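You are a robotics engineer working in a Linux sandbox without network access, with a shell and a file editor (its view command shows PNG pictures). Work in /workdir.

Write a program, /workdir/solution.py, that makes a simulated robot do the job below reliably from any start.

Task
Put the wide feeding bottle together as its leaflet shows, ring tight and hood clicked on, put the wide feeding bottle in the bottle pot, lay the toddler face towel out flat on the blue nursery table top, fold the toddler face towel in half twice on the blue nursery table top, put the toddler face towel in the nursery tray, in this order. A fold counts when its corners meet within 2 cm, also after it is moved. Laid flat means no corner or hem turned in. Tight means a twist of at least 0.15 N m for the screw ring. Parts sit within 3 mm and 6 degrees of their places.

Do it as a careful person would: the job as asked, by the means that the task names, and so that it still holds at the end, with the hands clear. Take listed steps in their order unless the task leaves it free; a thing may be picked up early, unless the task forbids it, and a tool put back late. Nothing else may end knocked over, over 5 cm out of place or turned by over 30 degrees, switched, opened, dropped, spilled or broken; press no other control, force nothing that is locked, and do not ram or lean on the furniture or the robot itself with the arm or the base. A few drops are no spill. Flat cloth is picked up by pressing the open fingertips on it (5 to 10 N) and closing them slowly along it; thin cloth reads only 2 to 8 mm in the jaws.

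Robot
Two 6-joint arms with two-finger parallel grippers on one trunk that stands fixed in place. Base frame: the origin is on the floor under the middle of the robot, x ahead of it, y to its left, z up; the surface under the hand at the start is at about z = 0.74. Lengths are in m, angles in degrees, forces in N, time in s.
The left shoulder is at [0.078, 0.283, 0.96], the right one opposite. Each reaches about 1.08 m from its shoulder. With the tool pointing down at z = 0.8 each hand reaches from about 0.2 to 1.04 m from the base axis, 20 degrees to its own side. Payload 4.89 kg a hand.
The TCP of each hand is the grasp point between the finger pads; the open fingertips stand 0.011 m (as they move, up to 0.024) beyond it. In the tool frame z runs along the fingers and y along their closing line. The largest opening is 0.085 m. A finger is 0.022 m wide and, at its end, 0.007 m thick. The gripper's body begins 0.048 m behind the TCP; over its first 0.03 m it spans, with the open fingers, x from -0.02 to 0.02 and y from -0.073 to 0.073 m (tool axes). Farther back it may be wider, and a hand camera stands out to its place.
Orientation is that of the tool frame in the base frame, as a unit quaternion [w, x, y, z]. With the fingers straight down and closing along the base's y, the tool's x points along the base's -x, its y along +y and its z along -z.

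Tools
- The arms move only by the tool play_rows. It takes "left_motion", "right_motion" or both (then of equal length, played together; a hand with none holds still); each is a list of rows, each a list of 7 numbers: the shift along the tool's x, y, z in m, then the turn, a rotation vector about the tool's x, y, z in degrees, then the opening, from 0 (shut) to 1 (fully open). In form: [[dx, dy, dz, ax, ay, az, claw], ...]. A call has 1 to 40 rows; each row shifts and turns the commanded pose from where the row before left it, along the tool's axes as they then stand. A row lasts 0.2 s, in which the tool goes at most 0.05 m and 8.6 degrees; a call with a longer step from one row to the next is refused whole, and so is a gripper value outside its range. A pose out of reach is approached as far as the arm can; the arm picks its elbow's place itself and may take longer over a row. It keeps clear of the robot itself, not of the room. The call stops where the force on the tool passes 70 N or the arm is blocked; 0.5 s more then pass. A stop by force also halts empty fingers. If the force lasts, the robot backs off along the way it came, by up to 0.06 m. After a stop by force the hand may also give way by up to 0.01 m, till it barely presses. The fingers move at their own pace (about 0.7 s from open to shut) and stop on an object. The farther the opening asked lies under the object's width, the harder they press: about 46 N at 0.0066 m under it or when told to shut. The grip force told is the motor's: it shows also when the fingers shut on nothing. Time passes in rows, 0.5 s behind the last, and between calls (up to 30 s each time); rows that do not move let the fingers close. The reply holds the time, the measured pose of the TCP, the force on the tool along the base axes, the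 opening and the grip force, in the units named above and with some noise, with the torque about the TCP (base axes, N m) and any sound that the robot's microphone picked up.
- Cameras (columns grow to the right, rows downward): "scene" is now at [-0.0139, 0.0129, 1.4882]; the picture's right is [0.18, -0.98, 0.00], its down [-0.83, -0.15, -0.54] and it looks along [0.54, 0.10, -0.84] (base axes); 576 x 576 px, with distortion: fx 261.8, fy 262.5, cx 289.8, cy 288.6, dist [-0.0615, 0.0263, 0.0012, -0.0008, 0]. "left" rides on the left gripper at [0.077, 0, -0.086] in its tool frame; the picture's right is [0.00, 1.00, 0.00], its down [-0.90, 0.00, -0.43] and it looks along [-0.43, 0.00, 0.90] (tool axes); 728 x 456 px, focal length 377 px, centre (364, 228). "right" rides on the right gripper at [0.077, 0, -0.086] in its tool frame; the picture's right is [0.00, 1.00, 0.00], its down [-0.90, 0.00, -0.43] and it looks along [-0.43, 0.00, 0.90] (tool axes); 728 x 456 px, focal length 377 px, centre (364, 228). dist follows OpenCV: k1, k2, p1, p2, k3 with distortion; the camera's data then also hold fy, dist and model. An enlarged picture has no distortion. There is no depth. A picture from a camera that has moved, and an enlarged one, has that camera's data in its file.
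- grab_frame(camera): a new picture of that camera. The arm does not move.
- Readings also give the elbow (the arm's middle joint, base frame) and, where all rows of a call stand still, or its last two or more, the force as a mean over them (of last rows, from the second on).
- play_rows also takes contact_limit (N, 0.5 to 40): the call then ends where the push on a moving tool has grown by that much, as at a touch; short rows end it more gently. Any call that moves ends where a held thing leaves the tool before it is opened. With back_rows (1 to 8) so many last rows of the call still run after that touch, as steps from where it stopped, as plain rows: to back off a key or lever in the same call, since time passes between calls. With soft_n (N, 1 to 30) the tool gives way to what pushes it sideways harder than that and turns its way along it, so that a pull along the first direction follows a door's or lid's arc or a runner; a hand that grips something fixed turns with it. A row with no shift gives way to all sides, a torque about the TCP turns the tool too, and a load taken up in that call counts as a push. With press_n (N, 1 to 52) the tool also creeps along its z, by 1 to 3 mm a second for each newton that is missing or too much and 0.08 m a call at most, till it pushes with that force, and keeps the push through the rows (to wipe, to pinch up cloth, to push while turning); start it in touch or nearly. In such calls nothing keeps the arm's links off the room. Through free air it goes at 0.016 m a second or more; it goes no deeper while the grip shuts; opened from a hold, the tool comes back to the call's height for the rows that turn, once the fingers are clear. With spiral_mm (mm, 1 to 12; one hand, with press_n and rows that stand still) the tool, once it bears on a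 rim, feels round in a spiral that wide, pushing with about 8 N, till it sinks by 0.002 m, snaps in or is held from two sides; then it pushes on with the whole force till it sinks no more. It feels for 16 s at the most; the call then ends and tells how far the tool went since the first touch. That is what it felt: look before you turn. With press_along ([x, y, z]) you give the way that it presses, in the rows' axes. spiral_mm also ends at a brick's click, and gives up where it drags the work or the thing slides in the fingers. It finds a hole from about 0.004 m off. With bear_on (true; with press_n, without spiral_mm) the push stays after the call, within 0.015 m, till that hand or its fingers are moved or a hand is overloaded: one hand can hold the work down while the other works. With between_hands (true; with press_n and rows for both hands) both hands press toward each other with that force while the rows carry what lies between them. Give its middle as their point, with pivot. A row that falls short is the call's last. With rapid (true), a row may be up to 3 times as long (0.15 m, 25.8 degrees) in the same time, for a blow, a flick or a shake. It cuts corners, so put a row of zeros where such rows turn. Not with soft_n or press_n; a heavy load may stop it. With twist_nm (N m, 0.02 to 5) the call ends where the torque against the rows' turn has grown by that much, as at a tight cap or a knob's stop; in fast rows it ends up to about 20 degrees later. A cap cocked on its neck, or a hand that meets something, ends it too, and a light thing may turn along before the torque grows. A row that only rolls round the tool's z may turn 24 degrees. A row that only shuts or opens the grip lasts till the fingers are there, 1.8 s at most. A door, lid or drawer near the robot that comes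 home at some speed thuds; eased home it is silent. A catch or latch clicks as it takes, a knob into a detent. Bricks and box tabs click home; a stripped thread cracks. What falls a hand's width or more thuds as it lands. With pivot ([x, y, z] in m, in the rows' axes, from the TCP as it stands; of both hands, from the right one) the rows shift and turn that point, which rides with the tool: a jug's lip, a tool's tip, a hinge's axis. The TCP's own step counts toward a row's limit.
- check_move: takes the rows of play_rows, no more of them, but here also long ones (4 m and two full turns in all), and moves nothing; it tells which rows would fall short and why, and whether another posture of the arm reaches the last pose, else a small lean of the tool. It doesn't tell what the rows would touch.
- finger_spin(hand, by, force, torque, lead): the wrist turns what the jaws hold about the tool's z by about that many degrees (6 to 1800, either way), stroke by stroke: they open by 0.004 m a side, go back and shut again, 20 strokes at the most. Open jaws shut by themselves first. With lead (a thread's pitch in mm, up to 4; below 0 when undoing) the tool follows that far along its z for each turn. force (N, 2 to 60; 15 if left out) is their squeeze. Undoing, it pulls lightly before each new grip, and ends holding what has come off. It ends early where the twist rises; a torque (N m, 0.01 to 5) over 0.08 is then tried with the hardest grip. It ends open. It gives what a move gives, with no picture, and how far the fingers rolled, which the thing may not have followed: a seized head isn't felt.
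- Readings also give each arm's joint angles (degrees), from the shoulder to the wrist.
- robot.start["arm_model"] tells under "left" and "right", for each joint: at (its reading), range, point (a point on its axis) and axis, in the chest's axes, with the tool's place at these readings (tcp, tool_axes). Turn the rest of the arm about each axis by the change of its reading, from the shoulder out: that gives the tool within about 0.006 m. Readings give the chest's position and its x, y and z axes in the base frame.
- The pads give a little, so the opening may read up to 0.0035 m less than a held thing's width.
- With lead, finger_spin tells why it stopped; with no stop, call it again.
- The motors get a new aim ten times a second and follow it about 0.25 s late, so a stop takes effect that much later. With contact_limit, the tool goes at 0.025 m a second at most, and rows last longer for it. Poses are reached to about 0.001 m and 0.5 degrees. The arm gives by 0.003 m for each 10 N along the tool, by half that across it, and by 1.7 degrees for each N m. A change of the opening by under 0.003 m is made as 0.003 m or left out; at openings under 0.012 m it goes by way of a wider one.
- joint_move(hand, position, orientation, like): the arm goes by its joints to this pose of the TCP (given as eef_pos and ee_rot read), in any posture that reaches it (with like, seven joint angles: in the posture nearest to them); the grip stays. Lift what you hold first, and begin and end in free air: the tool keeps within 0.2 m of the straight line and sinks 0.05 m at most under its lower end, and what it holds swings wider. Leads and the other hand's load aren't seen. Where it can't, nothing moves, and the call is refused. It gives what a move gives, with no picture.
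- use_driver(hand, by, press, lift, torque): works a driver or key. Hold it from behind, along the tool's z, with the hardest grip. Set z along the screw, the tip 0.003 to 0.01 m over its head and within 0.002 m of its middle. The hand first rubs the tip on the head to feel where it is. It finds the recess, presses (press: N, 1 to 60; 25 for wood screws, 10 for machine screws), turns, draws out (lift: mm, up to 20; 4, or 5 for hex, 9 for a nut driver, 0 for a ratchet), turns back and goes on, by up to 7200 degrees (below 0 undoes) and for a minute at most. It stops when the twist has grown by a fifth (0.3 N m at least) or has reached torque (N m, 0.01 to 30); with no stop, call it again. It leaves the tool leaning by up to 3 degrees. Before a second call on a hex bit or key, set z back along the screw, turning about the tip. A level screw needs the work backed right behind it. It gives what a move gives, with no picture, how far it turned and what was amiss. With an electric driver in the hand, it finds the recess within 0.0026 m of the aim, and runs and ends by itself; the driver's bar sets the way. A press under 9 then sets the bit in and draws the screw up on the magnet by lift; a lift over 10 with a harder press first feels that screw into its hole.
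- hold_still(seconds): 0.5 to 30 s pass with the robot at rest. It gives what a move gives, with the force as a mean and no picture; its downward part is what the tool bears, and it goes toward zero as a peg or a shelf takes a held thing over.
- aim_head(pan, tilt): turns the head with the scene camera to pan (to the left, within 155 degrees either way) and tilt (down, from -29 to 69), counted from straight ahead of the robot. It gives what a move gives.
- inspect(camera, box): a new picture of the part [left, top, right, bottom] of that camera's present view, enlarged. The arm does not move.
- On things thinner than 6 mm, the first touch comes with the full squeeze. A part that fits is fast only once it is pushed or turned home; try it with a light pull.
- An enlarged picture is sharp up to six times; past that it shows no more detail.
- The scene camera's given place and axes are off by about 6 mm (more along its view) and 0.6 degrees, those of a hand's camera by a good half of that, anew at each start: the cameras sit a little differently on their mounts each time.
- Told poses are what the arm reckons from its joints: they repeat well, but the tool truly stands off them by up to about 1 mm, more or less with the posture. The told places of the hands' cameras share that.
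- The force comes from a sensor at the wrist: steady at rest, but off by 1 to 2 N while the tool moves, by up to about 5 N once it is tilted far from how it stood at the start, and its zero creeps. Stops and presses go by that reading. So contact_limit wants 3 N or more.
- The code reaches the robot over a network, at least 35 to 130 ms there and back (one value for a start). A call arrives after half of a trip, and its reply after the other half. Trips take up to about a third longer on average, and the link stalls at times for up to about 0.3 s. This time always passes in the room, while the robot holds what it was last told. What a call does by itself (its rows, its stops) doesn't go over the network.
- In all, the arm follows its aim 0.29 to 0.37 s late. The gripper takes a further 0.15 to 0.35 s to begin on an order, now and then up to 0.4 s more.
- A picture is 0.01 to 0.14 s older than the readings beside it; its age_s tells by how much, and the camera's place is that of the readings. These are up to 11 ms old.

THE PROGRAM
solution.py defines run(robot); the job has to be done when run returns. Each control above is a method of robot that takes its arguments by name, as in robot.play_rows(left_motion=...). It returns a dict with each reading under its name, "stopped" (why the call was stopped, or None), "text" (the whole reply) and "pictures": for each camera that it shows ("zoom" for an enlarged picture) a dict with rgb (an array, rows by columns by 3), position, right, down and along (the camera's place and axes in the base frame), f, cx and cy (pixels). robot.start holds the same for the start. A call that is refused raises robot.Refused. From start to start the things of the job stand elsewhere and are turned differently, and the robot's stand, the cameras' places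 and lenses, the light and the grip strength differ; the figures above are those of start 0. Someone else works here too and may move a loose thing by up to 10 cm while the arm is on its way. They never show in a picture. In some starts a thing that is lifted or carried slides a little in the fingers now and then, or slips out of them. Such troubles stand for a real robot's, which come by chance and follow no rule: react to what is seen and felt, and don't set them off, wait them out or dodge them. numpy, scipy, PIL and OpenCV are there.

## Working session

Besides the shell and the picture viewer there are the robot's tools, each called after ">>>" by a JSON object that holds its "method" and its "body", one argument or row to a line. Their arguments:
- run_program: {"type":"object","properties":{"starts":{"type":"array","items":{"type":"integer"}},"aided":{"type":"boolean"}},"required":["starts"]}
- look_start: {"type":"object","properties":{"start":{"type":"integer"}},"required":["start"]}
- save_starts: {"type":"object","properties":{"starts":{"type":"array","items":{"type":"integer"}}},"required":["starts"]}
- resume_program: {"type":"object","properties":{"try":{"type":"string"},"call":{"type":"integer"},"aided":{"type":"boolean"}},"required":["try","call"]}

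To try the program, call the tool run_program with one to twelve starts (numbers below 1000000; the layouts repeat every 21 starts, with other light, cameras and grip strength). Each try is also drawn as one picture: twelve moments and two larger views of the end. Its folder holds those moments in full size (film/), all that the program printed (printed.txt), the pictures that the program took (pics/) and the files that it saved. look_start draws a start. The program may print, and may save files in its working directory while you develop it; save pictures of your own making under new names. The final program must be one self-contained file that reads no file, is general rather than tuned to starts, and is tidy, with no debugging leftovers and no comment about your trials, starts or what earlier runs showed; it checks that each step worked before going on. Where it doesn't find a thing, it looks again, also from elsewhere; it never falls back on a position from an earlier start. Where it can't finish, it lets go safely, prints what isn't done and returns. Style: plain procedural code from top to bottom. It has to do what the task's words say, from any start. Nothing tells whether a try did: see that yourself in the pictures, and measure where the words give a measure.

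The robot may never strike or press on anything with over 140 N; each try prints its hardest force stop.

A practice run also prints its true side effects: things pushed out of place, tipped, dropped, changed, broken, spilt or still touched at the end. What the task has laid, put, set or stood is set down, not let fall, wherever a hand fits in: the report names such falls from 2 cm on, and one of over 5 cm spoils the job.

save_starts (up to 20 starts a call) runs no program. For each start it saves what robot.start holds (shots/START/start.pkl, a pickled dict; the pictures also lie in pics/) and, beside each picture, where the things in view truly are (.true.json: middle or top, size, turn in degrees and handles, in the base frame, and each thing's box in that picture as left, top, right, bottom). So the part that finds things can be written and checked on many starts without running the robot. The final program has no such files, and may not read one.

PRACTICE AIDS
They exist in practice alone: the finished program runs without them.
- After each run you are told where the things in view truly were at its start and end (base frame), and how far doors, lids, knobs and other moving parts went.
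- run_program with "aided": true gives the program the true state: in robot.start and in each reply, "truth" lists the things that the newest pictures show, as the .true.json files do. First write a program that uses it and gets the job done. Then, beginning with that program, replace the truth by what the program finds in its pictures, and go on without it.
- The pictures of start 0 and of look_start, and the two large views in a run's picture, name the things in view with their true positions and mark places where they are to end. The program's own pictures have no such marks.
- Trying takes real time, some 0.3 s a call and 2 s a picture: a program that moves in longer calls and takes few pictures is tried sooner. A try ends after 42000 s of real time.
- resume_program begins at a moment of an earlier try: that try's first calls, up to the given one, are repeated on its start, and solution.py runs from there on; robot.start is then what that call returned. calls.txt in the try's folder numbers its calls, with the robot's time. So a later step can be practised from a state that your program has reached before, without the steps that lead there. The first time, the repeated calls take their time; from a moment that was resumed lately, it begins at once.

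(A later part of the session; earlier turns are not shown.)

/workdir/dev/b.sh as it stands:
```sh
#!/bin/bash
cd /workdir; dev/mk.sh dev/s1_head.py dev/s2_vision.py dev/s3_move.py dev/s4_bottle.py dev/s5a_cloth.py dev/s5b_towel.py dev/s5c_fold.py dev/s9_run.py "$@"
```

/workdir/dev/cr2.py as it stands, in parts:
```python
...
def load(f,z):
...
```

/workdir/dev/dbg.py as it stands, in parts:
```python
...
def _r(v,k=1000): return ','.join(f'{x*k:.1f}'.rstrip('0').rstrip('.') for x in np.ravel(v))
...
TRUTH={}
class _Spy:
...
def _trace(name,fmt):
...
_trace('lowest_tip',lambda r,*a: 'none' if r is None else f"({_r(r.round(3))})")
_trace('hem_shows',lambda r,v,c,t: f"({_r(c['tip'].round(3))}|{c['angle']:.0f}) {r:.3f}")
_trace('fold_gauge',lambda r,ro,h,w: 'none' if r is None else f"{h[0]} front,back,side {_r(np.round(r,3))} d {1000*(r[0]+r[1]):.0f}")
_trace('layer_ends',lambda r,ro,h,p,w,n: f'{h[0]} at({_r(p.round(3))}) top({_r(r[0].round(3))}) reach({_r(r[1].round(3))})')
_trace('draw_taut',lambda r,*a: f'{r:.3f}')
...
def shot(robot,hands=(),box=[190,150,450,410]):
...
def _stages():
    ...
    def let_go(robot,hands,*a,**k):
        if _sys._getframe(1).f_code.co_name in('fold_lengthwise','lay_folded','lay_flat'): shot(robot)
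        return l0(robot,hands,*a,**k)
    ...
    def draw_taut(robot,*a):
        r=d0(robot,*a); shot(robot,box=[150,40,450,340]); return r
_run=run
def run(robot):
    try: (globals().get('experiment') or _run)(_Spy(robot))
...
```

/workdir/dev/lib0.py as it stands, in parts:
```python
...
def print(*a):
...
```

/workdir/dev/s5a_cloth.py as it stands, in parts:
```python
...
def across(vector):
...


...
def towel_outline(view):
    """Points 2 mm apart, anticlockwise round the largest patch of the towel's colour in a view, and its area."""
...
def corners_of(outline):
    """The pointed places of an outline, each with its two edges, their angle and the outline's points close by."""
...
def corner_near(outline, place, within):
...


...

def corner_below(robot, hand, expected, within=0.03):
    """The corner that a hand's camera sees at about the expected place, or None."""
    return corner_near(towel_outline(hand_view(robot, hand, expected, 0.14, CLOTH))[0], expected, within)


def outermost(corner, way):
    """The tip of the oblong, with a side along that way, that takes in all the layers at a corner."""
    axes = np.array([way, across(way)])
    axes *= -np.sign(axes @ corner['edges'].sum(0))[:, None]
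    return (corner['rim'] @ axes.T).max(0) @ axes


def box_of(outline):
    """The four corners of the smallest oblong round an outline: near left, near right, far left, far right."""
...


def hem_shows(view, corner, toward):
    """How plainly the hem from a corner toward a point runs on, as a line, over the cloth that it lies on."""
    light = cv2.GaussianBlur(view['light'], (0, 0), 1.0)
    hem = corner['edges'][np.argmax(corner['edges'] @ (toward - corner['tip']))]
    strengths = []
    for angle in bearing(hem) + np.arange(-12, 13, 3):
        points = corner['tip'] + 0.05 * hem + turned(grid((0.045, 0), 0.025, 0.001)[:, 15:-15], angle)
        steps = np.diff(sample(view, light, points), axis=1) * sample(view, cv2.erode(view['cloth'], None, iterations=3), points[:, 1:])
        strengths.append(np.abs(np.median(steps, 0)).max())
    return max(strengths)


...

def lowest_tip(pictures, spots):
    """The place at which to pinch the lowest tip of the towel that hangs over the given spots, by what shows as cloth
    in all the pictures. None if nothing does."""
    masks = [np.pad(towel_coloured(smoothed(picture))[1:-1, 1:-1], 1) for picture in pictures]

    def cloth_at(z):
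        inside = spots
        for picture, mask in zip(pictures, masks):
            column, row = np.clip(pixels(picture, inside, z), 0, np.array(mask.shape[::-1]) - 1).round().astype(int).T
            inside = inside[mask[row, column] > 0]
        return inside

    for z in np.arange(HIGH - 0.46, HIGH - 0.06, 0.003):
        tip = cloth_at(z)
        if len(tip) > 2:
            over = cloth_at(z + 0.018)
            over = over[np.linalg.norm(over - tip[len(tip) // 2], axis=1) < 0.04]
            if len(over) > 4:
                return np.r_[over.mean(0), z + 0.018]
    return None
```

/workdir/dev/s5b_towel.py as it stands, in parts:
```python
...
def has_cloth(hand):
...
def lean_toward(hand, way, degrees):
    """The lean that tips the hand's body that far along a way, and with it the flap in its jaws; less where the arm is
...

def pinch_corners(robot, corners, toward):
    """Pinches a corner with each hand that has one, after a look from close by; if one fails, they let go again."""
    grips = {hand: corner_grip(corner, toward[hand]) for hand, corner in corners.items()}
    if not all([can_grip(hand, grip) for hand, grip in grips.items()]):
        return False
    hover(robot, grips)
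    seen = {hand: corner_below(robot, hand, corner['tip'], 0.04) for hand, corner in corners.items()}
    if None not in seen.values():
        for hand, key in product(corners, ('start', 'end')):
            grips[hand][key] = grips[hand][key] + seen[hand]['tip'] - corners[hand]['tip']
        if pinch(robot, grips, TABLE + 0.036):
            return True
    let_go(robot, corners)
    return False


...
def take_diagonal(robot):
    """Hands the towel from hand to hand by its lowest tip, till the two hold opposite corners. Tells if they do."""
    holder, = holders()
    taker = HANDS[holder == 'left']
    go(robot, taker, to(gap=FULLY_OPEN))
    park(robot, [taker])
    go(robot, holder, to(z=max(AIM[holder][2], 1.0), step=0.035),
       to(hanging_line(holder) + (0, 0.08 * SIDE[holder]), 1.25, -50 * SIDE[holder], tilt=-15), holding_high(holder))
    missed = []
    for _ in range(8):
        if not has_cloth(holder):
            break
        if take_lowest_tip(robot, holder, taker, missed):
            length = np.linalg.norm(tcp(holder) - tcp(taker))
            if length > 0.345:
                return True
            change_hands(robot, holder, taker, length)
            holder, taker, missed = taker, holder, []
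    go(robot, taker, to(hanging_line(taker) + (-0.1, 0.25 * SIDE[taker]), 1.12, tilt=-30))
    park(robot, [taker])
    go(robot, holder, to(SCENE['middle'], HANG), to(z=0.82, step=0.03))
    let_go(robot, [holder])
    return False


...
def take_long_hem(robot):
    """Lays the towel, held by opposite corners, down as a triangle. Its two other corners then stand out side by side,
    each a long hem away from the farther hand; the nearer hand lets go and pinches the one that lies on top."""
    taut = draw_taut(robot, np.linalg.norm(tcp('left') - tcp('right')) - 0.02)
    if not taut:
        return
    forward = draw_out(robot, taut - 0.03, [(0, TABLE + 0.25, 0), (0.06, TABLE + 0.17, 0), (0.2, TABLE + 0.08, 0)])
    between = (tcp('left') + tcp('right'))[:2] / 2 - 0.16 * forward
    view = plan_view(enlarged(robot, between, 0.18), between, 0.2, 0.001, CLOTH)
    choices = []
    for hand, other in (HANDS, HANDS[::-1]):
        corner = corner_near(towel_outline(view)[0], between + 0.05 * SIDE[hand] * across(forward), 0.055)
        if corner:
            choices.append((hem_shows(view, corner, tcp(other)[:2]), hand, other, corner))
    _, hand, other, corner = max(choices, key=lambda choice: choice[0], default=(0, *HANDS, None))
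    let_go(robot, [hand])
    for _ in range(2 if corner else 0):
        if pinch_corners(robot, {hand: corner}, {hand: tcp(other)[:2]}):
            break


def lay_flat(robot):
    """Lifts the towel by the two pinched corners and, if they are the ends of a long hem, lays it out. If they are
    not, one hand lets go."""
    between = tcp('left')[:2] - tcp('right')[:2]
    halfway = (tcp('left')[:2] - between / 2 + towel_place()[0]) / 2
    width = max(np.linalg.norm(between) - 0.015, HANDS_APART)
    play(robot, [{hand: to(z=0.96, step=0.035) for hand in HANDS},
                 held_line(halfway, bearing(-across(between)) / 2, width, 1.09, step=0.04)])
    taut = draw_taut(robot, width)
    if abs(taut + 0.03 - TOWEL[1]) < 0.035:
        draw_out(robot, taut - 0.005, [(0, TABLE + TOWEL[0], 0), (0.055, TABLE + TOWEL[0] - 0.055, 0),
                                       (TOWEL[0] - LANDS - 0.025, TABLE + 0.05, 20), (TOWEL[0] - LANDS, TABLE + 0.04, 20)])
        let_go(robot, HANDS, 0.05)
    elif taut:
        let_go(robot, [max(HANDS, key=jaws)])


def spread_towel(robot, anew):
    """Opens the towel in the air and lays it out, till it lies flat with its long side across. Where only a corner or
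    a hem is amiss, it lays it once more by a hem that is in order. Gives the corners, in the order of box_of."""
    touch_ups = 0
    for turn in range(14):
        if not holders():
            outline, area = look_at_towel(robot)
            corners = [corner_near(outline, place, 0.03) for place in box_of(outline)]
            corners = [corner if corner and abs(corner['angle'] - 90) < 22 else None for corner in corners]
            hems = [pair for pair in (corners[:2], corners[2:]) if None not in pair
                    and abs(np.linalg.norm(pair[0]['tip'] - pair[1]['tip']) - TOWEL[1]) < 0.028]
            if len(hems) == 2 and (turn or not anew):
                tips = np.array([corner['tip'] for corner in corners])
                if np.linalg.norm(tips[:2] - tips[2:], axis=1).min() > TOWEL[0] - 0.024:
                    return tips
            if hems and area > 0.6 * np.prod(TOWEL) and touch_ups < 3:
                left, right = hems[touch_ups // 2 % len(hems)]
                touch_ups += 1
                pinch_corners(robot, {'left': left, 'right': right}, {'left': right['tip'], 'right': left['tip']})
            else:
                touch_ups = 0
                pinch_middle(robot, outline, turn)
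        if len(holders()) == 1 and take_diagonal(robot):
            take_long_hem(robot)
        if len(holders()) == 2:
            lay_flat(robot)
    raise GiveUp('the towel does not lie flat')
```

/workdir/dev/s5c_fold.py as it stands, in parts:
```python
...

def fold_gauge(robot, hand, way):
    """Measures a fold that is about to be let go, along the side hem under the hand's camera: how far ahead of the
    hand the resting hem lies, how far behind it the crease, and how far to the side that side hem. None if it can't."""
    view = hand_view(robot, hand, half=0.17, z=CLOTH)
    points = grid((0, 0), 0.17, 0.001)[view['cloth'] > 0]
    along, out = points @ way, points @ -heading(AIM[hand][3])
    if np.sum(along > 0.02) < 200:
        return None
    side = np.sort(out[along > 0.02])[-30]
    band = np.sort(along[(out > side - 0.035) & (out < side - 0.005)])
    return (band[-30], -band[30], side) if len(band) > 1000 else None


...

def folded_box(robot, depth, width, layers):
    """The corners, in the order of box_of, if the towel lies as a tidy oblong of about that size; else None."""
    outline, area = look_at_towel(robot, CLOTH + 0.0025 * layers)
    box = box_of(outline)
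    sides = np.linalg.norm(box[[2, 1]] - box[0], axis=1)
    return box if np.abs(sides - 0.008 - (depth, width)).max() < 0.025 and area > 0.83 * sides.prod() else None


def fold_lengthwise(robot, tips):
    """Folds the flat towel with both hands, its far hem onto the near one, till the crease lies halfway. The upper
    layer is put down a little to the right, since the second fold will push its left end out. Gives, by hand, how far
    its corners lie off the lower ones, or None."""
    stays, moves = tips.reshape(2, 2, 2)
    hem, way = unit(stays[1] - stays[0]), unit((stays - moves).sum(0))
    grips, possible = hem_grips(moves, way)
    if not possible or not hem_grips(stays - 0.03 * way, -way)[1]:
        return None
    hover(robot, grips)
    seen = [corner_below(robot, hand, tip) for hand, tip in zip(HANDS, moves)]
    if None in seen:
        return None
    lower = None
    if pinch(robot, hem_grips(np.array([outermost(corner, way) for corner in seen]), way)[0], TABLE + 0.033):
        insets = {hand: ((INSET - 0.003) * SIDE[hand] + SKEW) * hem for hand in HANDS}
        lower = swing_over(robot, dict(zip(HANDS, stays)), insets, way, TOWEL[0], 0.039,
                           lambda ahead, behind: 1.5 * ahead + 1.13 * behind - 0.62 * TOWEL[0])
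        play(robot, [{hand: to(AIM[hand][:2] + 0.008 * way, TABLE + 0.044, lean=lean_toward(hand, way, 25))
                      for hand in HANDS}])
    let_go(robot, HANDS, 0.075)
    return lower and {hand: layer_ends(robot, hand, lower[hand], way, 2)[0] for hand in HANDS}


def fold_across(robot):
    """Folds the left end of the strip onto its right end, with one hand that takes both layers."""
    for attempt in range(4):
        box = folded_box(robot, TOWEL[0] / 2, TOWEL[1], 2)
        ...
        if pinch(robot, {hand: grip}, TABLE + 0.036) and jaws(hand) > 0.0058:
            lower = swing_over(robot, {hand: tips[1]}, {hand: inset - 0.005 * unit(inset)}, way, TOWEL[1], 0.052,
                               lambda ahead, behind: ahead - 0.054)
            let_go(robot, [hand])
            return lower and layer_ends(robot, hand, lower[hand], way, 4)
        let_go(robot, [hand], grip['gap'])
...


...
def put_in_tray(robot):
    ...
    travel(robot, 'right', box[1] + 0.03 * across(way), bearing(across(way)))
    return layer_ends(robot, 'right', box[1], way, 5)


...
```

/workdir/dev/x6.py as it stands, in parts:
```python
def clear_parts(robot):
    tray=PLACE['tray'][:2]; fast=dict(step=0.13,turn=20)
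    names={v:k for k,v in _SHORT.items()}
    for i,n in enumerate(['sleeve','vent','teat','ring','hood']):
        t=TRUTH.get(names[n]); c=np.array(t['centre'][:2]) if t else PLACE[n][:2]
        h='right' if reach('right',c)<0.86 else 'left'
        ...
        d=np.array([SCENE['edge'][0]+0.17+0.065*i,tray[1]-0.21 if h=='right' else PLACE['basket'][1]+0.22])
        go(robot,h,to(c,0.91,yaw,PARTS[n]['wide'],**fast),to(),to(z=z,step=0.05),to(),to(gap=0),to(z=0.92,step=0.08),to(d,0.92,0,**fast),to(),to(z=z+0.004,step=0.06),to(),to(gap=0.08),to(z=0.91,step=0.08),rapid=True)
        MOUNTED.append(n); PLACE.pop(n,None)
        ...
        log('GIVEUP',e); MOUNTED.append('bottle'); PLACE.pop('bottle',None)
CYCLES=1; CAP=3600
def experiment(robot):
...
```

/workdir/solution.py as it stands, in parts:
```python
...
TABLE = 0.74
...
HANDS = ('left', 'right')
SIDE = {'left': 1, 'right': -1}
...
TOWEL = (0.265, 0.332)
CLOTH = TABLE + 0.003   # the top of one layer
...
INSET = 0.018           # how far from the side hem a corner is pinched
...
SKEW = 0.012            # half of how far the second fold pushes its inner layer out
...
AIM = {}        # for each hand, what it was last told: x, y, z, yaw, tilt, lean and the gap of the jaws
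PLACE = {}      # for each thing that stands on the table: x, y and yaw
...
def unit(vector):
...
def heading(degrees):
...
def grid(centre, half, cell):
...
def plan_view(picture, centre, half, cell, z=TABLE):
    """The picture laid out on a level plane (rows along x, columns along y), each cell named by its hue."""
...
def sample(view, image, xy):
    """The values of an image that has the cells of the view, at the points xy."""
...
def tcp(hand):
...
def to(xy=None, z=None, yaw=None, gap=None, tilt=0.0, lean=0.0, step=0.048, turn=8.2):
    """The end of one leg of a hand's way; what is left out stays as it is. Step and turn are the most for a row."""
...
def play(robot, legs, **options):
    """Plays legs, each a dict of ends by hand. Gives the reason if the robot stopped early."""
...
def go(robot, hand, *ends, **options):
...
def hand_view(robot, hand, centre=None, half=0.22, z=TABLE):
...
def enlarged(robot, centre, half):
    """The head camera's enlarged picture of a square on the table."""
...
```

View /tmp/a.png

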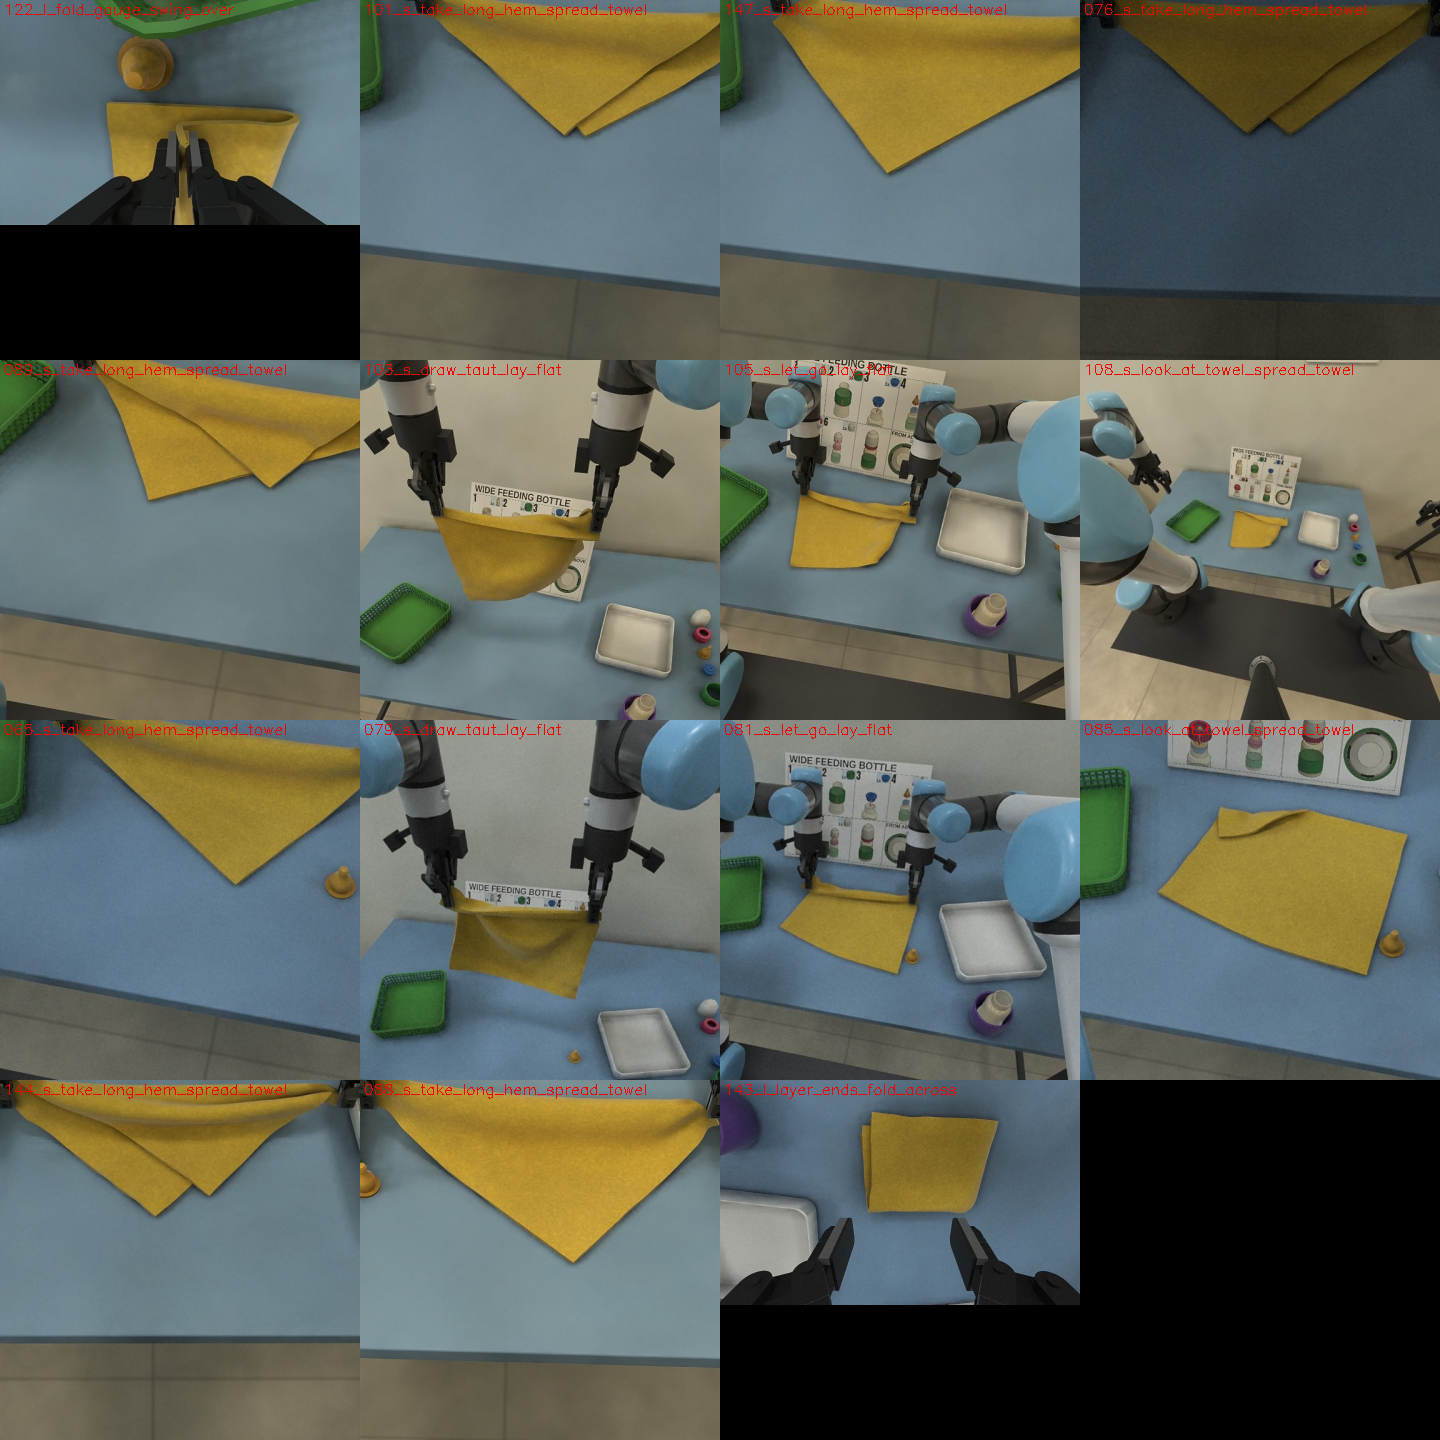

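```bash
cd /workdir; python3 - <<'E'
def rep(a,b):
    global s
    assert s.count(a)==1,(s.count(a),a)
    s=s.replace(a,b)
def cut(a,b,new):
    global s
    i=s.index(a); j=s.index(b,i) if b else len(s); s=s[:i]+new+s[j:]
p='dev/s5a_cloth.py'; s=open(p).read()
cut('def corner_below','def outermost','''def top_layer(view, seeds):
    """The view with only the topmost layer as its cloth: what lies even with the seeds, up to the nearest edges."""
    light = cv2.GaussianBlur(view['light'], (0, 0), 0.8)
    even = view['cloth'] * (np.hypot(*np.gradient(light)) < 0.035)
    patches = cv2.connectedComponents(cv2.erode(even, None), connectivity=4)[1]
    top = np.bincount(sample(view, patches, seeds).ravel(), minlength=2)[1:].argmax() + 1
    return dict(view, cloth=cv2.dilate((patches == top).astype(np.uint8), None, iterations=3))


def corner_below(robot, hand, expected, seeds=None):
    """The corner that a hand's camera sees at about the expected place, or None; with seeds, one of their layer."""
    view = hand_view(robot, hand, expected, 0.14, CLOTH)
    return corner_near(towel_outline(view if seeds is None else top_layer(view, seeds))[0], expected, 0.04)


def long_hems(outline):
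    """The pairs of square corners, left and right, that a straight hem of the towel's length joins; the nearest first."""
    corners = [corner for corner in corners_of(outline) if abs(corner['angle'] - 90) < 22]
    hems = []
    for left, right in product(corners, corners):
        hem = right['tip'] - left['tip']
        straight = min((left['edges'] @ unit(hem)).max(), (right['edges'] @ -unit(hem)).max()) > 0.92
        if straight and hem[1] < -0.25 and abs(np.linalg.norm(hem) - TOWEL[1]) < 0.028:
            hems.append((left, right))
    return sorted(hems, key=lambda pair: pair[0]['tip'][0] + pair[1]['tip'][0])


''')
cut('def hem_shows','def lowest_tip','')
open(p,'w').write(s)

p='dev/s5b_towel.py'; s=open(p).read()
rep('def pinch_corners(robot, corners, toward):','def pinch_corners(robot, corners, toward, seeds=None):')
rep("corner_below(robot, hand, corner['tip'], 0.04)","corner_below(robot, hand, corner['tip'], seeds)")
rep('if length > 0.345:','if length > 0.32:')
cut("    between = (tcp('left') + tcp('right'))[:2] / 2 - 0.16 * forward",'def lay_flat','''    middle = (tcp('left') + tcp('right'))[:2] / 2
    view = plan_view(enlarged(robot, middle - 0.13 * forward, 0.18), middle - 0.1 * forward, 0.2, 0.001, CLOTH)
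    both, top = (towel_outline(layers)[0] for layers in (view, top_layer(view, grid(middle - 0.03 * forward, 0.02, 0.002))))
    corner = None if top is None else corner_near(top, top[np.argmin(top @ forward)], 0.02)
    hand = 'left'
    if corner:
        both_tips = both[both @ forward < corner['tip'] @ forward + 0.03].mean(0)
        hand = HANDS[int((2 * corner['tip'] - middle - both_tips) @ across(forward) < 0)]
    toward = {hand: tcp(HANDS[hand == 'left'])[:2]}
    let_go(robot, [hand])
    for _ in range(2 if corner else 0):
        if pinch_corners(robot, {hand: corner}, toward, grid(corner['tip'] + 0.045 * corner['edges'].sum(0), 0.01, 0.002)):
            break


''')
cut("            corners = [corner_near(outline, place, 0.03) for place in box_of(outline)]","                if np.linalg.norm(tips[:2]",'''            hems = long_hems(outline)
            if len(hems) == 2 and (turn or not anew):
                tips = np.array([corner['tip'] for hem in hems for corner in hem])
''')
open(p,'w').write(s)

p='dev/s5c_fold.py'; s=open(p).read()
cut('def fold_gauge','def folded_box','''def resting_corner(robot, hand, way, inset):
    """The corner that a fold heads for, as the hand sees it that is nearly there and about that far in from the side
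    hem. None if it isn't there."""
    view = hand_view(robot, hand, half=0.17, z=CLOTH)
    points, outward = grid((0, 0), 0.17, 0.001)[view['cloth'] > 0], -heading(AIM[hand][3])
    points = points[(points @ way > 0.025) & (points @ outward < np.linalg.norm(inset) + 0.035)]
    if len(points) < 200:
        return None
    side = np.sort(points @ outward)[-30]
    band = points[np.abs(points @ outward - side + 0.018) < 0.018]
    return tcp(hand)[:2] + np.sort(band @ way)[-10] * way + side * outward


def swing_over(robot, stays, insets, way, length, rest):
    """Folds the pinched hem over, in an arc low enough to leave the rest where it lies, till each hand is just over the
    height rest and at its inset from the corner that stays; the last bit it goes by sight. Gives where those corners
    lie, or None if it went amiss."""
    starts, low = {hand: tcp(hand)[:2] for hand in stays}, TABLE + rest + 0.02
    arc = [(0.15, low + 0.01), (0.42, low + 0.17 * length - 0.01), (0.65, low + 0.17 * length - 0.01), (1, low), (1, low)]
    play(robot, [{hand: to(start + part * (stays[hand] + insets[hand] - 0.012 * way - start), z, step=0.018)
                  for hand, start in starts.items()} for part, z in arc])
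    for _ in range(5):
        stays = {hand: resting_corner(robot, hand, way, insets[hand] @ across(way)) for hand in stays}
        if any(corner is None or not has_cloth(hand) for hand, corner in stays.items()):
            return None
        shifts = {hand: stays[hand] + insets[hand] - tcp(hand)[:2] for hand in stays}
        if max(map(np.linalg.norm, shifts.values())) > 0.06:
            return None
        play(robot, [{hand: to(AIM[hand][:2] + shift, step=0.01) for hand, shift in shifts.items()}, {hand: to() for hand in stays}])
        if max(map(np.linalg.norm, shifts.values())) < 0.005:
            break
    return stays


def layer_ends(robot, hand, place, way, layers):
    """Looks at the corners that lie stacked at a place. Gives where the topmost one lies and how far the outermost
    reach, from that place: along the way and toward the side of the hand's camera."""
    axes = np.array([way, across(way) * np.sign(across(way) @ -heading(AIM[hand][3]))])
    view = hand_view(robot, hand, place, 0.12, TABLE + 0.005 * layers)
    spots = grid((-0.01, -0.01), 0.045, 0.001)
    top, every = (spots[sample(view, seen['cloth'], place + spots @ axes) > 0]
                  for seen in (top_layer(view, place + grid((-0.048, -0.048), 0.012, 0.002) @ axes), view))
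    if len(top) < 200:
        return np.full((2, 2), -0.06)
    return np.array([top[np.argmax(top.sum(1))], np.sort(every, axis=0)[-8] - 0.001])


''')
rep('''        insets = {hand: ((INSET - 0.003) * SIDE[hand] + SKEW) * hem for hand in HANDS}
        lower = swing_over(robot, dict(zip(HANDS, stays)), insets, way, TOWEL[0], 0.039,
                           lambda ahead, behind: 1.5 * ahead + 1.13 * behind - 0.62 * TOWEL[0])
        play(robot, [{hand: to(AIM[hand][:2] + 0.008 * way, TABLE + 0.044, lean=lean_toward(hand, way, 25))
                      for hand in HANDS}])
''','''        insets = {hand: ((INSET - 0.003) * SIDE[hand] + SKEW) * hem - 0.046 * way for hand in HANDS}
        lower = swing_over(robot, dict(zip(HANDS, stays)), insets, way, TOWEL[0], 0.041)
        play(robot, [{hand: to(AIM[hand][:2] + 0.008 * way, lean=lean_toward(hand, way, 25)) for hand in HANDS},
                     {hand: to(z=TABLE + 0.042, step=0.01) for hand in HANDS}])
''')
rep('''            lower = swing_over(robot, {hand: tips[1]}, {hand: inset - 0.005 * unit(inset)}, way, TOWEL[1], 0.052,
                               lambda ahead, behind: ahead - 0.054)
''','''            inset = (tcp(hand)[:2] - outermost(seen, way)) @ across(way) * across(way) - 0.052 * way
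            lower = swing_over(robot, {hand: tips[1]}, {hand: inset}, way, TOWEL[1], 0.052)
            go(robot, hand, to(z=TABLE + 0.052, step=0.01))
''')
rep("return lower and layer_ends(robot, hand, lower[hand], way, 4)","return lower and list(layer_ends(robot, hand, lower[hand], way, 4))")
rep("return layer_ends(robot, 'right', box[1], way, 5)","return list(layer_ends(robot, 'right', box[1], way, 5))")
open(p,'w').write(s)

p='dev/dbg.py'; s=open(p).read()
cut("_trace('hem_shows'","_trace('layer_ends'","_trace('resting_corner',lambda r,ro,h,w,i: 'none' if r is None else f\"{h[0]} ({_r(r.round(3))}) front {1000*(r-tcp(h)[:2])@w:.0f} side {1000*(r-tcp(h)[:2])@-heading(AIM[h][3]):.0f}\")\n")
rep("        r=d0(robot,*a); shot(robot,box=[150,40,450,340]); return r","        r=d0(robot,*a)\n        if _sys._getframe(1).f_code.co_name=='lay_flat': shot(robot,box=[150,40,450,340])\n        return r")
rep("'lay_folded','lay_flat')","'lay_folded','fold_across')")
open(p,'w').write(s)
p='dev/x6.py'; s=open(p).read()
rep("fast=dict(step=0.13,turn=20)\n","\n")
rep("        t=TRUTH.get","        fast=dict(step=0.045 if n=='teat' else 0.13,turn=20)\n        t=TRUTH.get")
rep("to(z=0.92,step=0.08)","to(z=0.92,step=0.6*fast['step'])")
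rep("tray=PLACE['tray'][:2]; ","tray=PLACE['tray'][:2]")
rep("CYCLES=1; CAP=3600","CYCLES=2; CAP=4800")
open(p,'w').write(s)
E
dev/b.sh dev/dbg.py dev/x6.py; cat > dev/ap.py <<'E'
"""apex choice on saved triangle pictures"""
import sys,pickle,glob,numpy as np,cv2
exec(open('/workdir/solution.py').read().split('# ================= dev')[0])
tiles=[]
for f in sys.argv[1:]:
    p,tr,st=pickle.load(open(f,'rb')); c=np.array([q for q in tr if 'own_corners' in q][0]['own_corners'])
    L,R=(np.array(st['R'][h+'_eef_pos'])[:2] for h in HANDS); middle=(L+R)/2; forward=-across(unit(L-R))
    view=plan_view(dict(p,position=p['position']+np.r_[st['offset'],0]),middle-.1*forward,.2,.001,CLOTH)
    tl=top_layer(view, grid(middle - 0.03 * forward, 0.02, 0.002)); both,top=towel_outline(view)[0],towel_outline(tl)[0]
    corner = None if top is None else corner_near(top, top[np.argmin(top @ forward)], 0.02)
    im=cv2.cvtColor(np.clip((view['light']-np.median(view['light'][view['cloth']>0]))*150+150,0,255).astype(np.uint8),cv2.COLOR_GRAY2BGR); im[...,0][tl['cloth']>0]=0
    if corner:
        both_tips = both[both @ forward < corner['tip'] @ forward + 0.03].mean(0); v=(2 * corner['tip'] - middle - both_tips) @ across(forward)
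        print(f[5:24],(corner['tip']*1000).round(),round(corner['angle']),'side %.0f'%(v*1000)); a=(corner['tip']-view['corner'])*1000; cv2.circle(im,(int(a[1]),int(a[0])),4,(0,0,255),-1)
    else: print(f,'none')
    tiles.append(im[:400,:400][::-1,::-1][20:380,20:380])
while len(tiles)%4: tiles.append(tiles[0]*0)
cv2.imwrite('/tmp/a.png',np.vstack([np.hstack(tiles[i:i+4]) for i in range(0,len(tiles),4)]))
E
python3 dev/ap.py runs/02[56]*/*_s_take_long_hem*.pkl
```

```text
025_start3/061_s_ta [415. 106.] 99 side 64
025_start7/085_s_ta [560. -85.] 92 side -125
026_start0/089_s_ta [495.  63.] 88 side -167
026_start11/144_s_t [452. -66.] 85 side -91
026_start14/101_s_t [542.  97.] 88 side 16
026_start14/147_s_t [484. 131.] 95 side 41
026_start20/076_s_t [525.  42.] 90 side 54
026_start7/088_s_ta [493. -70.] 90 side -41
026_start9/065_s_ta [436.  91.] 93 side -56
```

View /tmp/a.png

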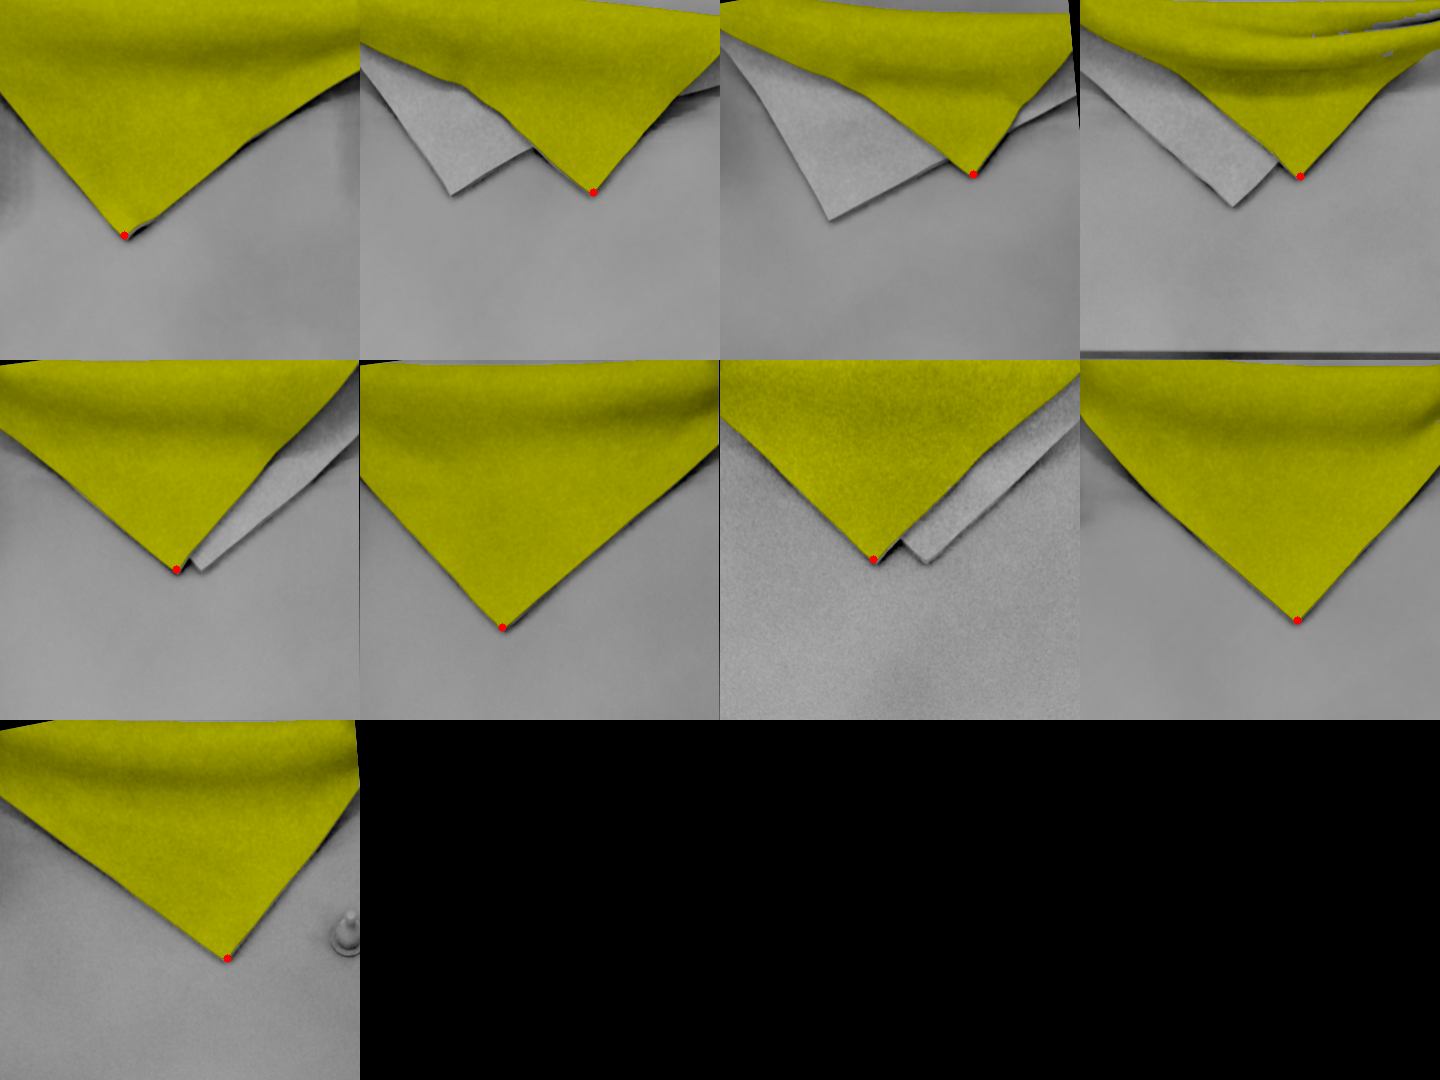

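```bash
cd /workdir; ls dev; wc -l dev/s*.py solution.py
```

```text
ap.py
b.sh
cls.py
cr.py
cr2.py
cr3.py
cr4.py
data.py
dbg.py
e1.py
e2.py
e3.py
e4.py
fl.py
ho.py
ids.py
kin.py
lay.py
lg.py
lib0.py
mk.sh
mock.py
old_s5c.py
r4.py
rs.py
s1_head.py
s2_vision.py
s3_move.py
s4_bottle.py
s5a_cloth.py
s5b_towel.py
s5c_fold.py
s9_run.py
sheet.py
slide.py
tc.py
tl.sh
tseq.sh
tsheet.sh
tv.py
x1.py
x2.py
x3.py
x4.py
x5.py
x6.py
    77 dev/s1_head.py
   183 dev/s2_vision.py
   240 dev/s3_move.py
   471 dev/s4_bottle.py
   118 dev/s5a_cloth.py
   320 dev/s5b_towel.py
   166 dev/s5c_fold.py
    37 dev/s9_run.py
    13 dev/sheet.py
     9 dev/slide.py
  1737 solution.py
  3371 total
```

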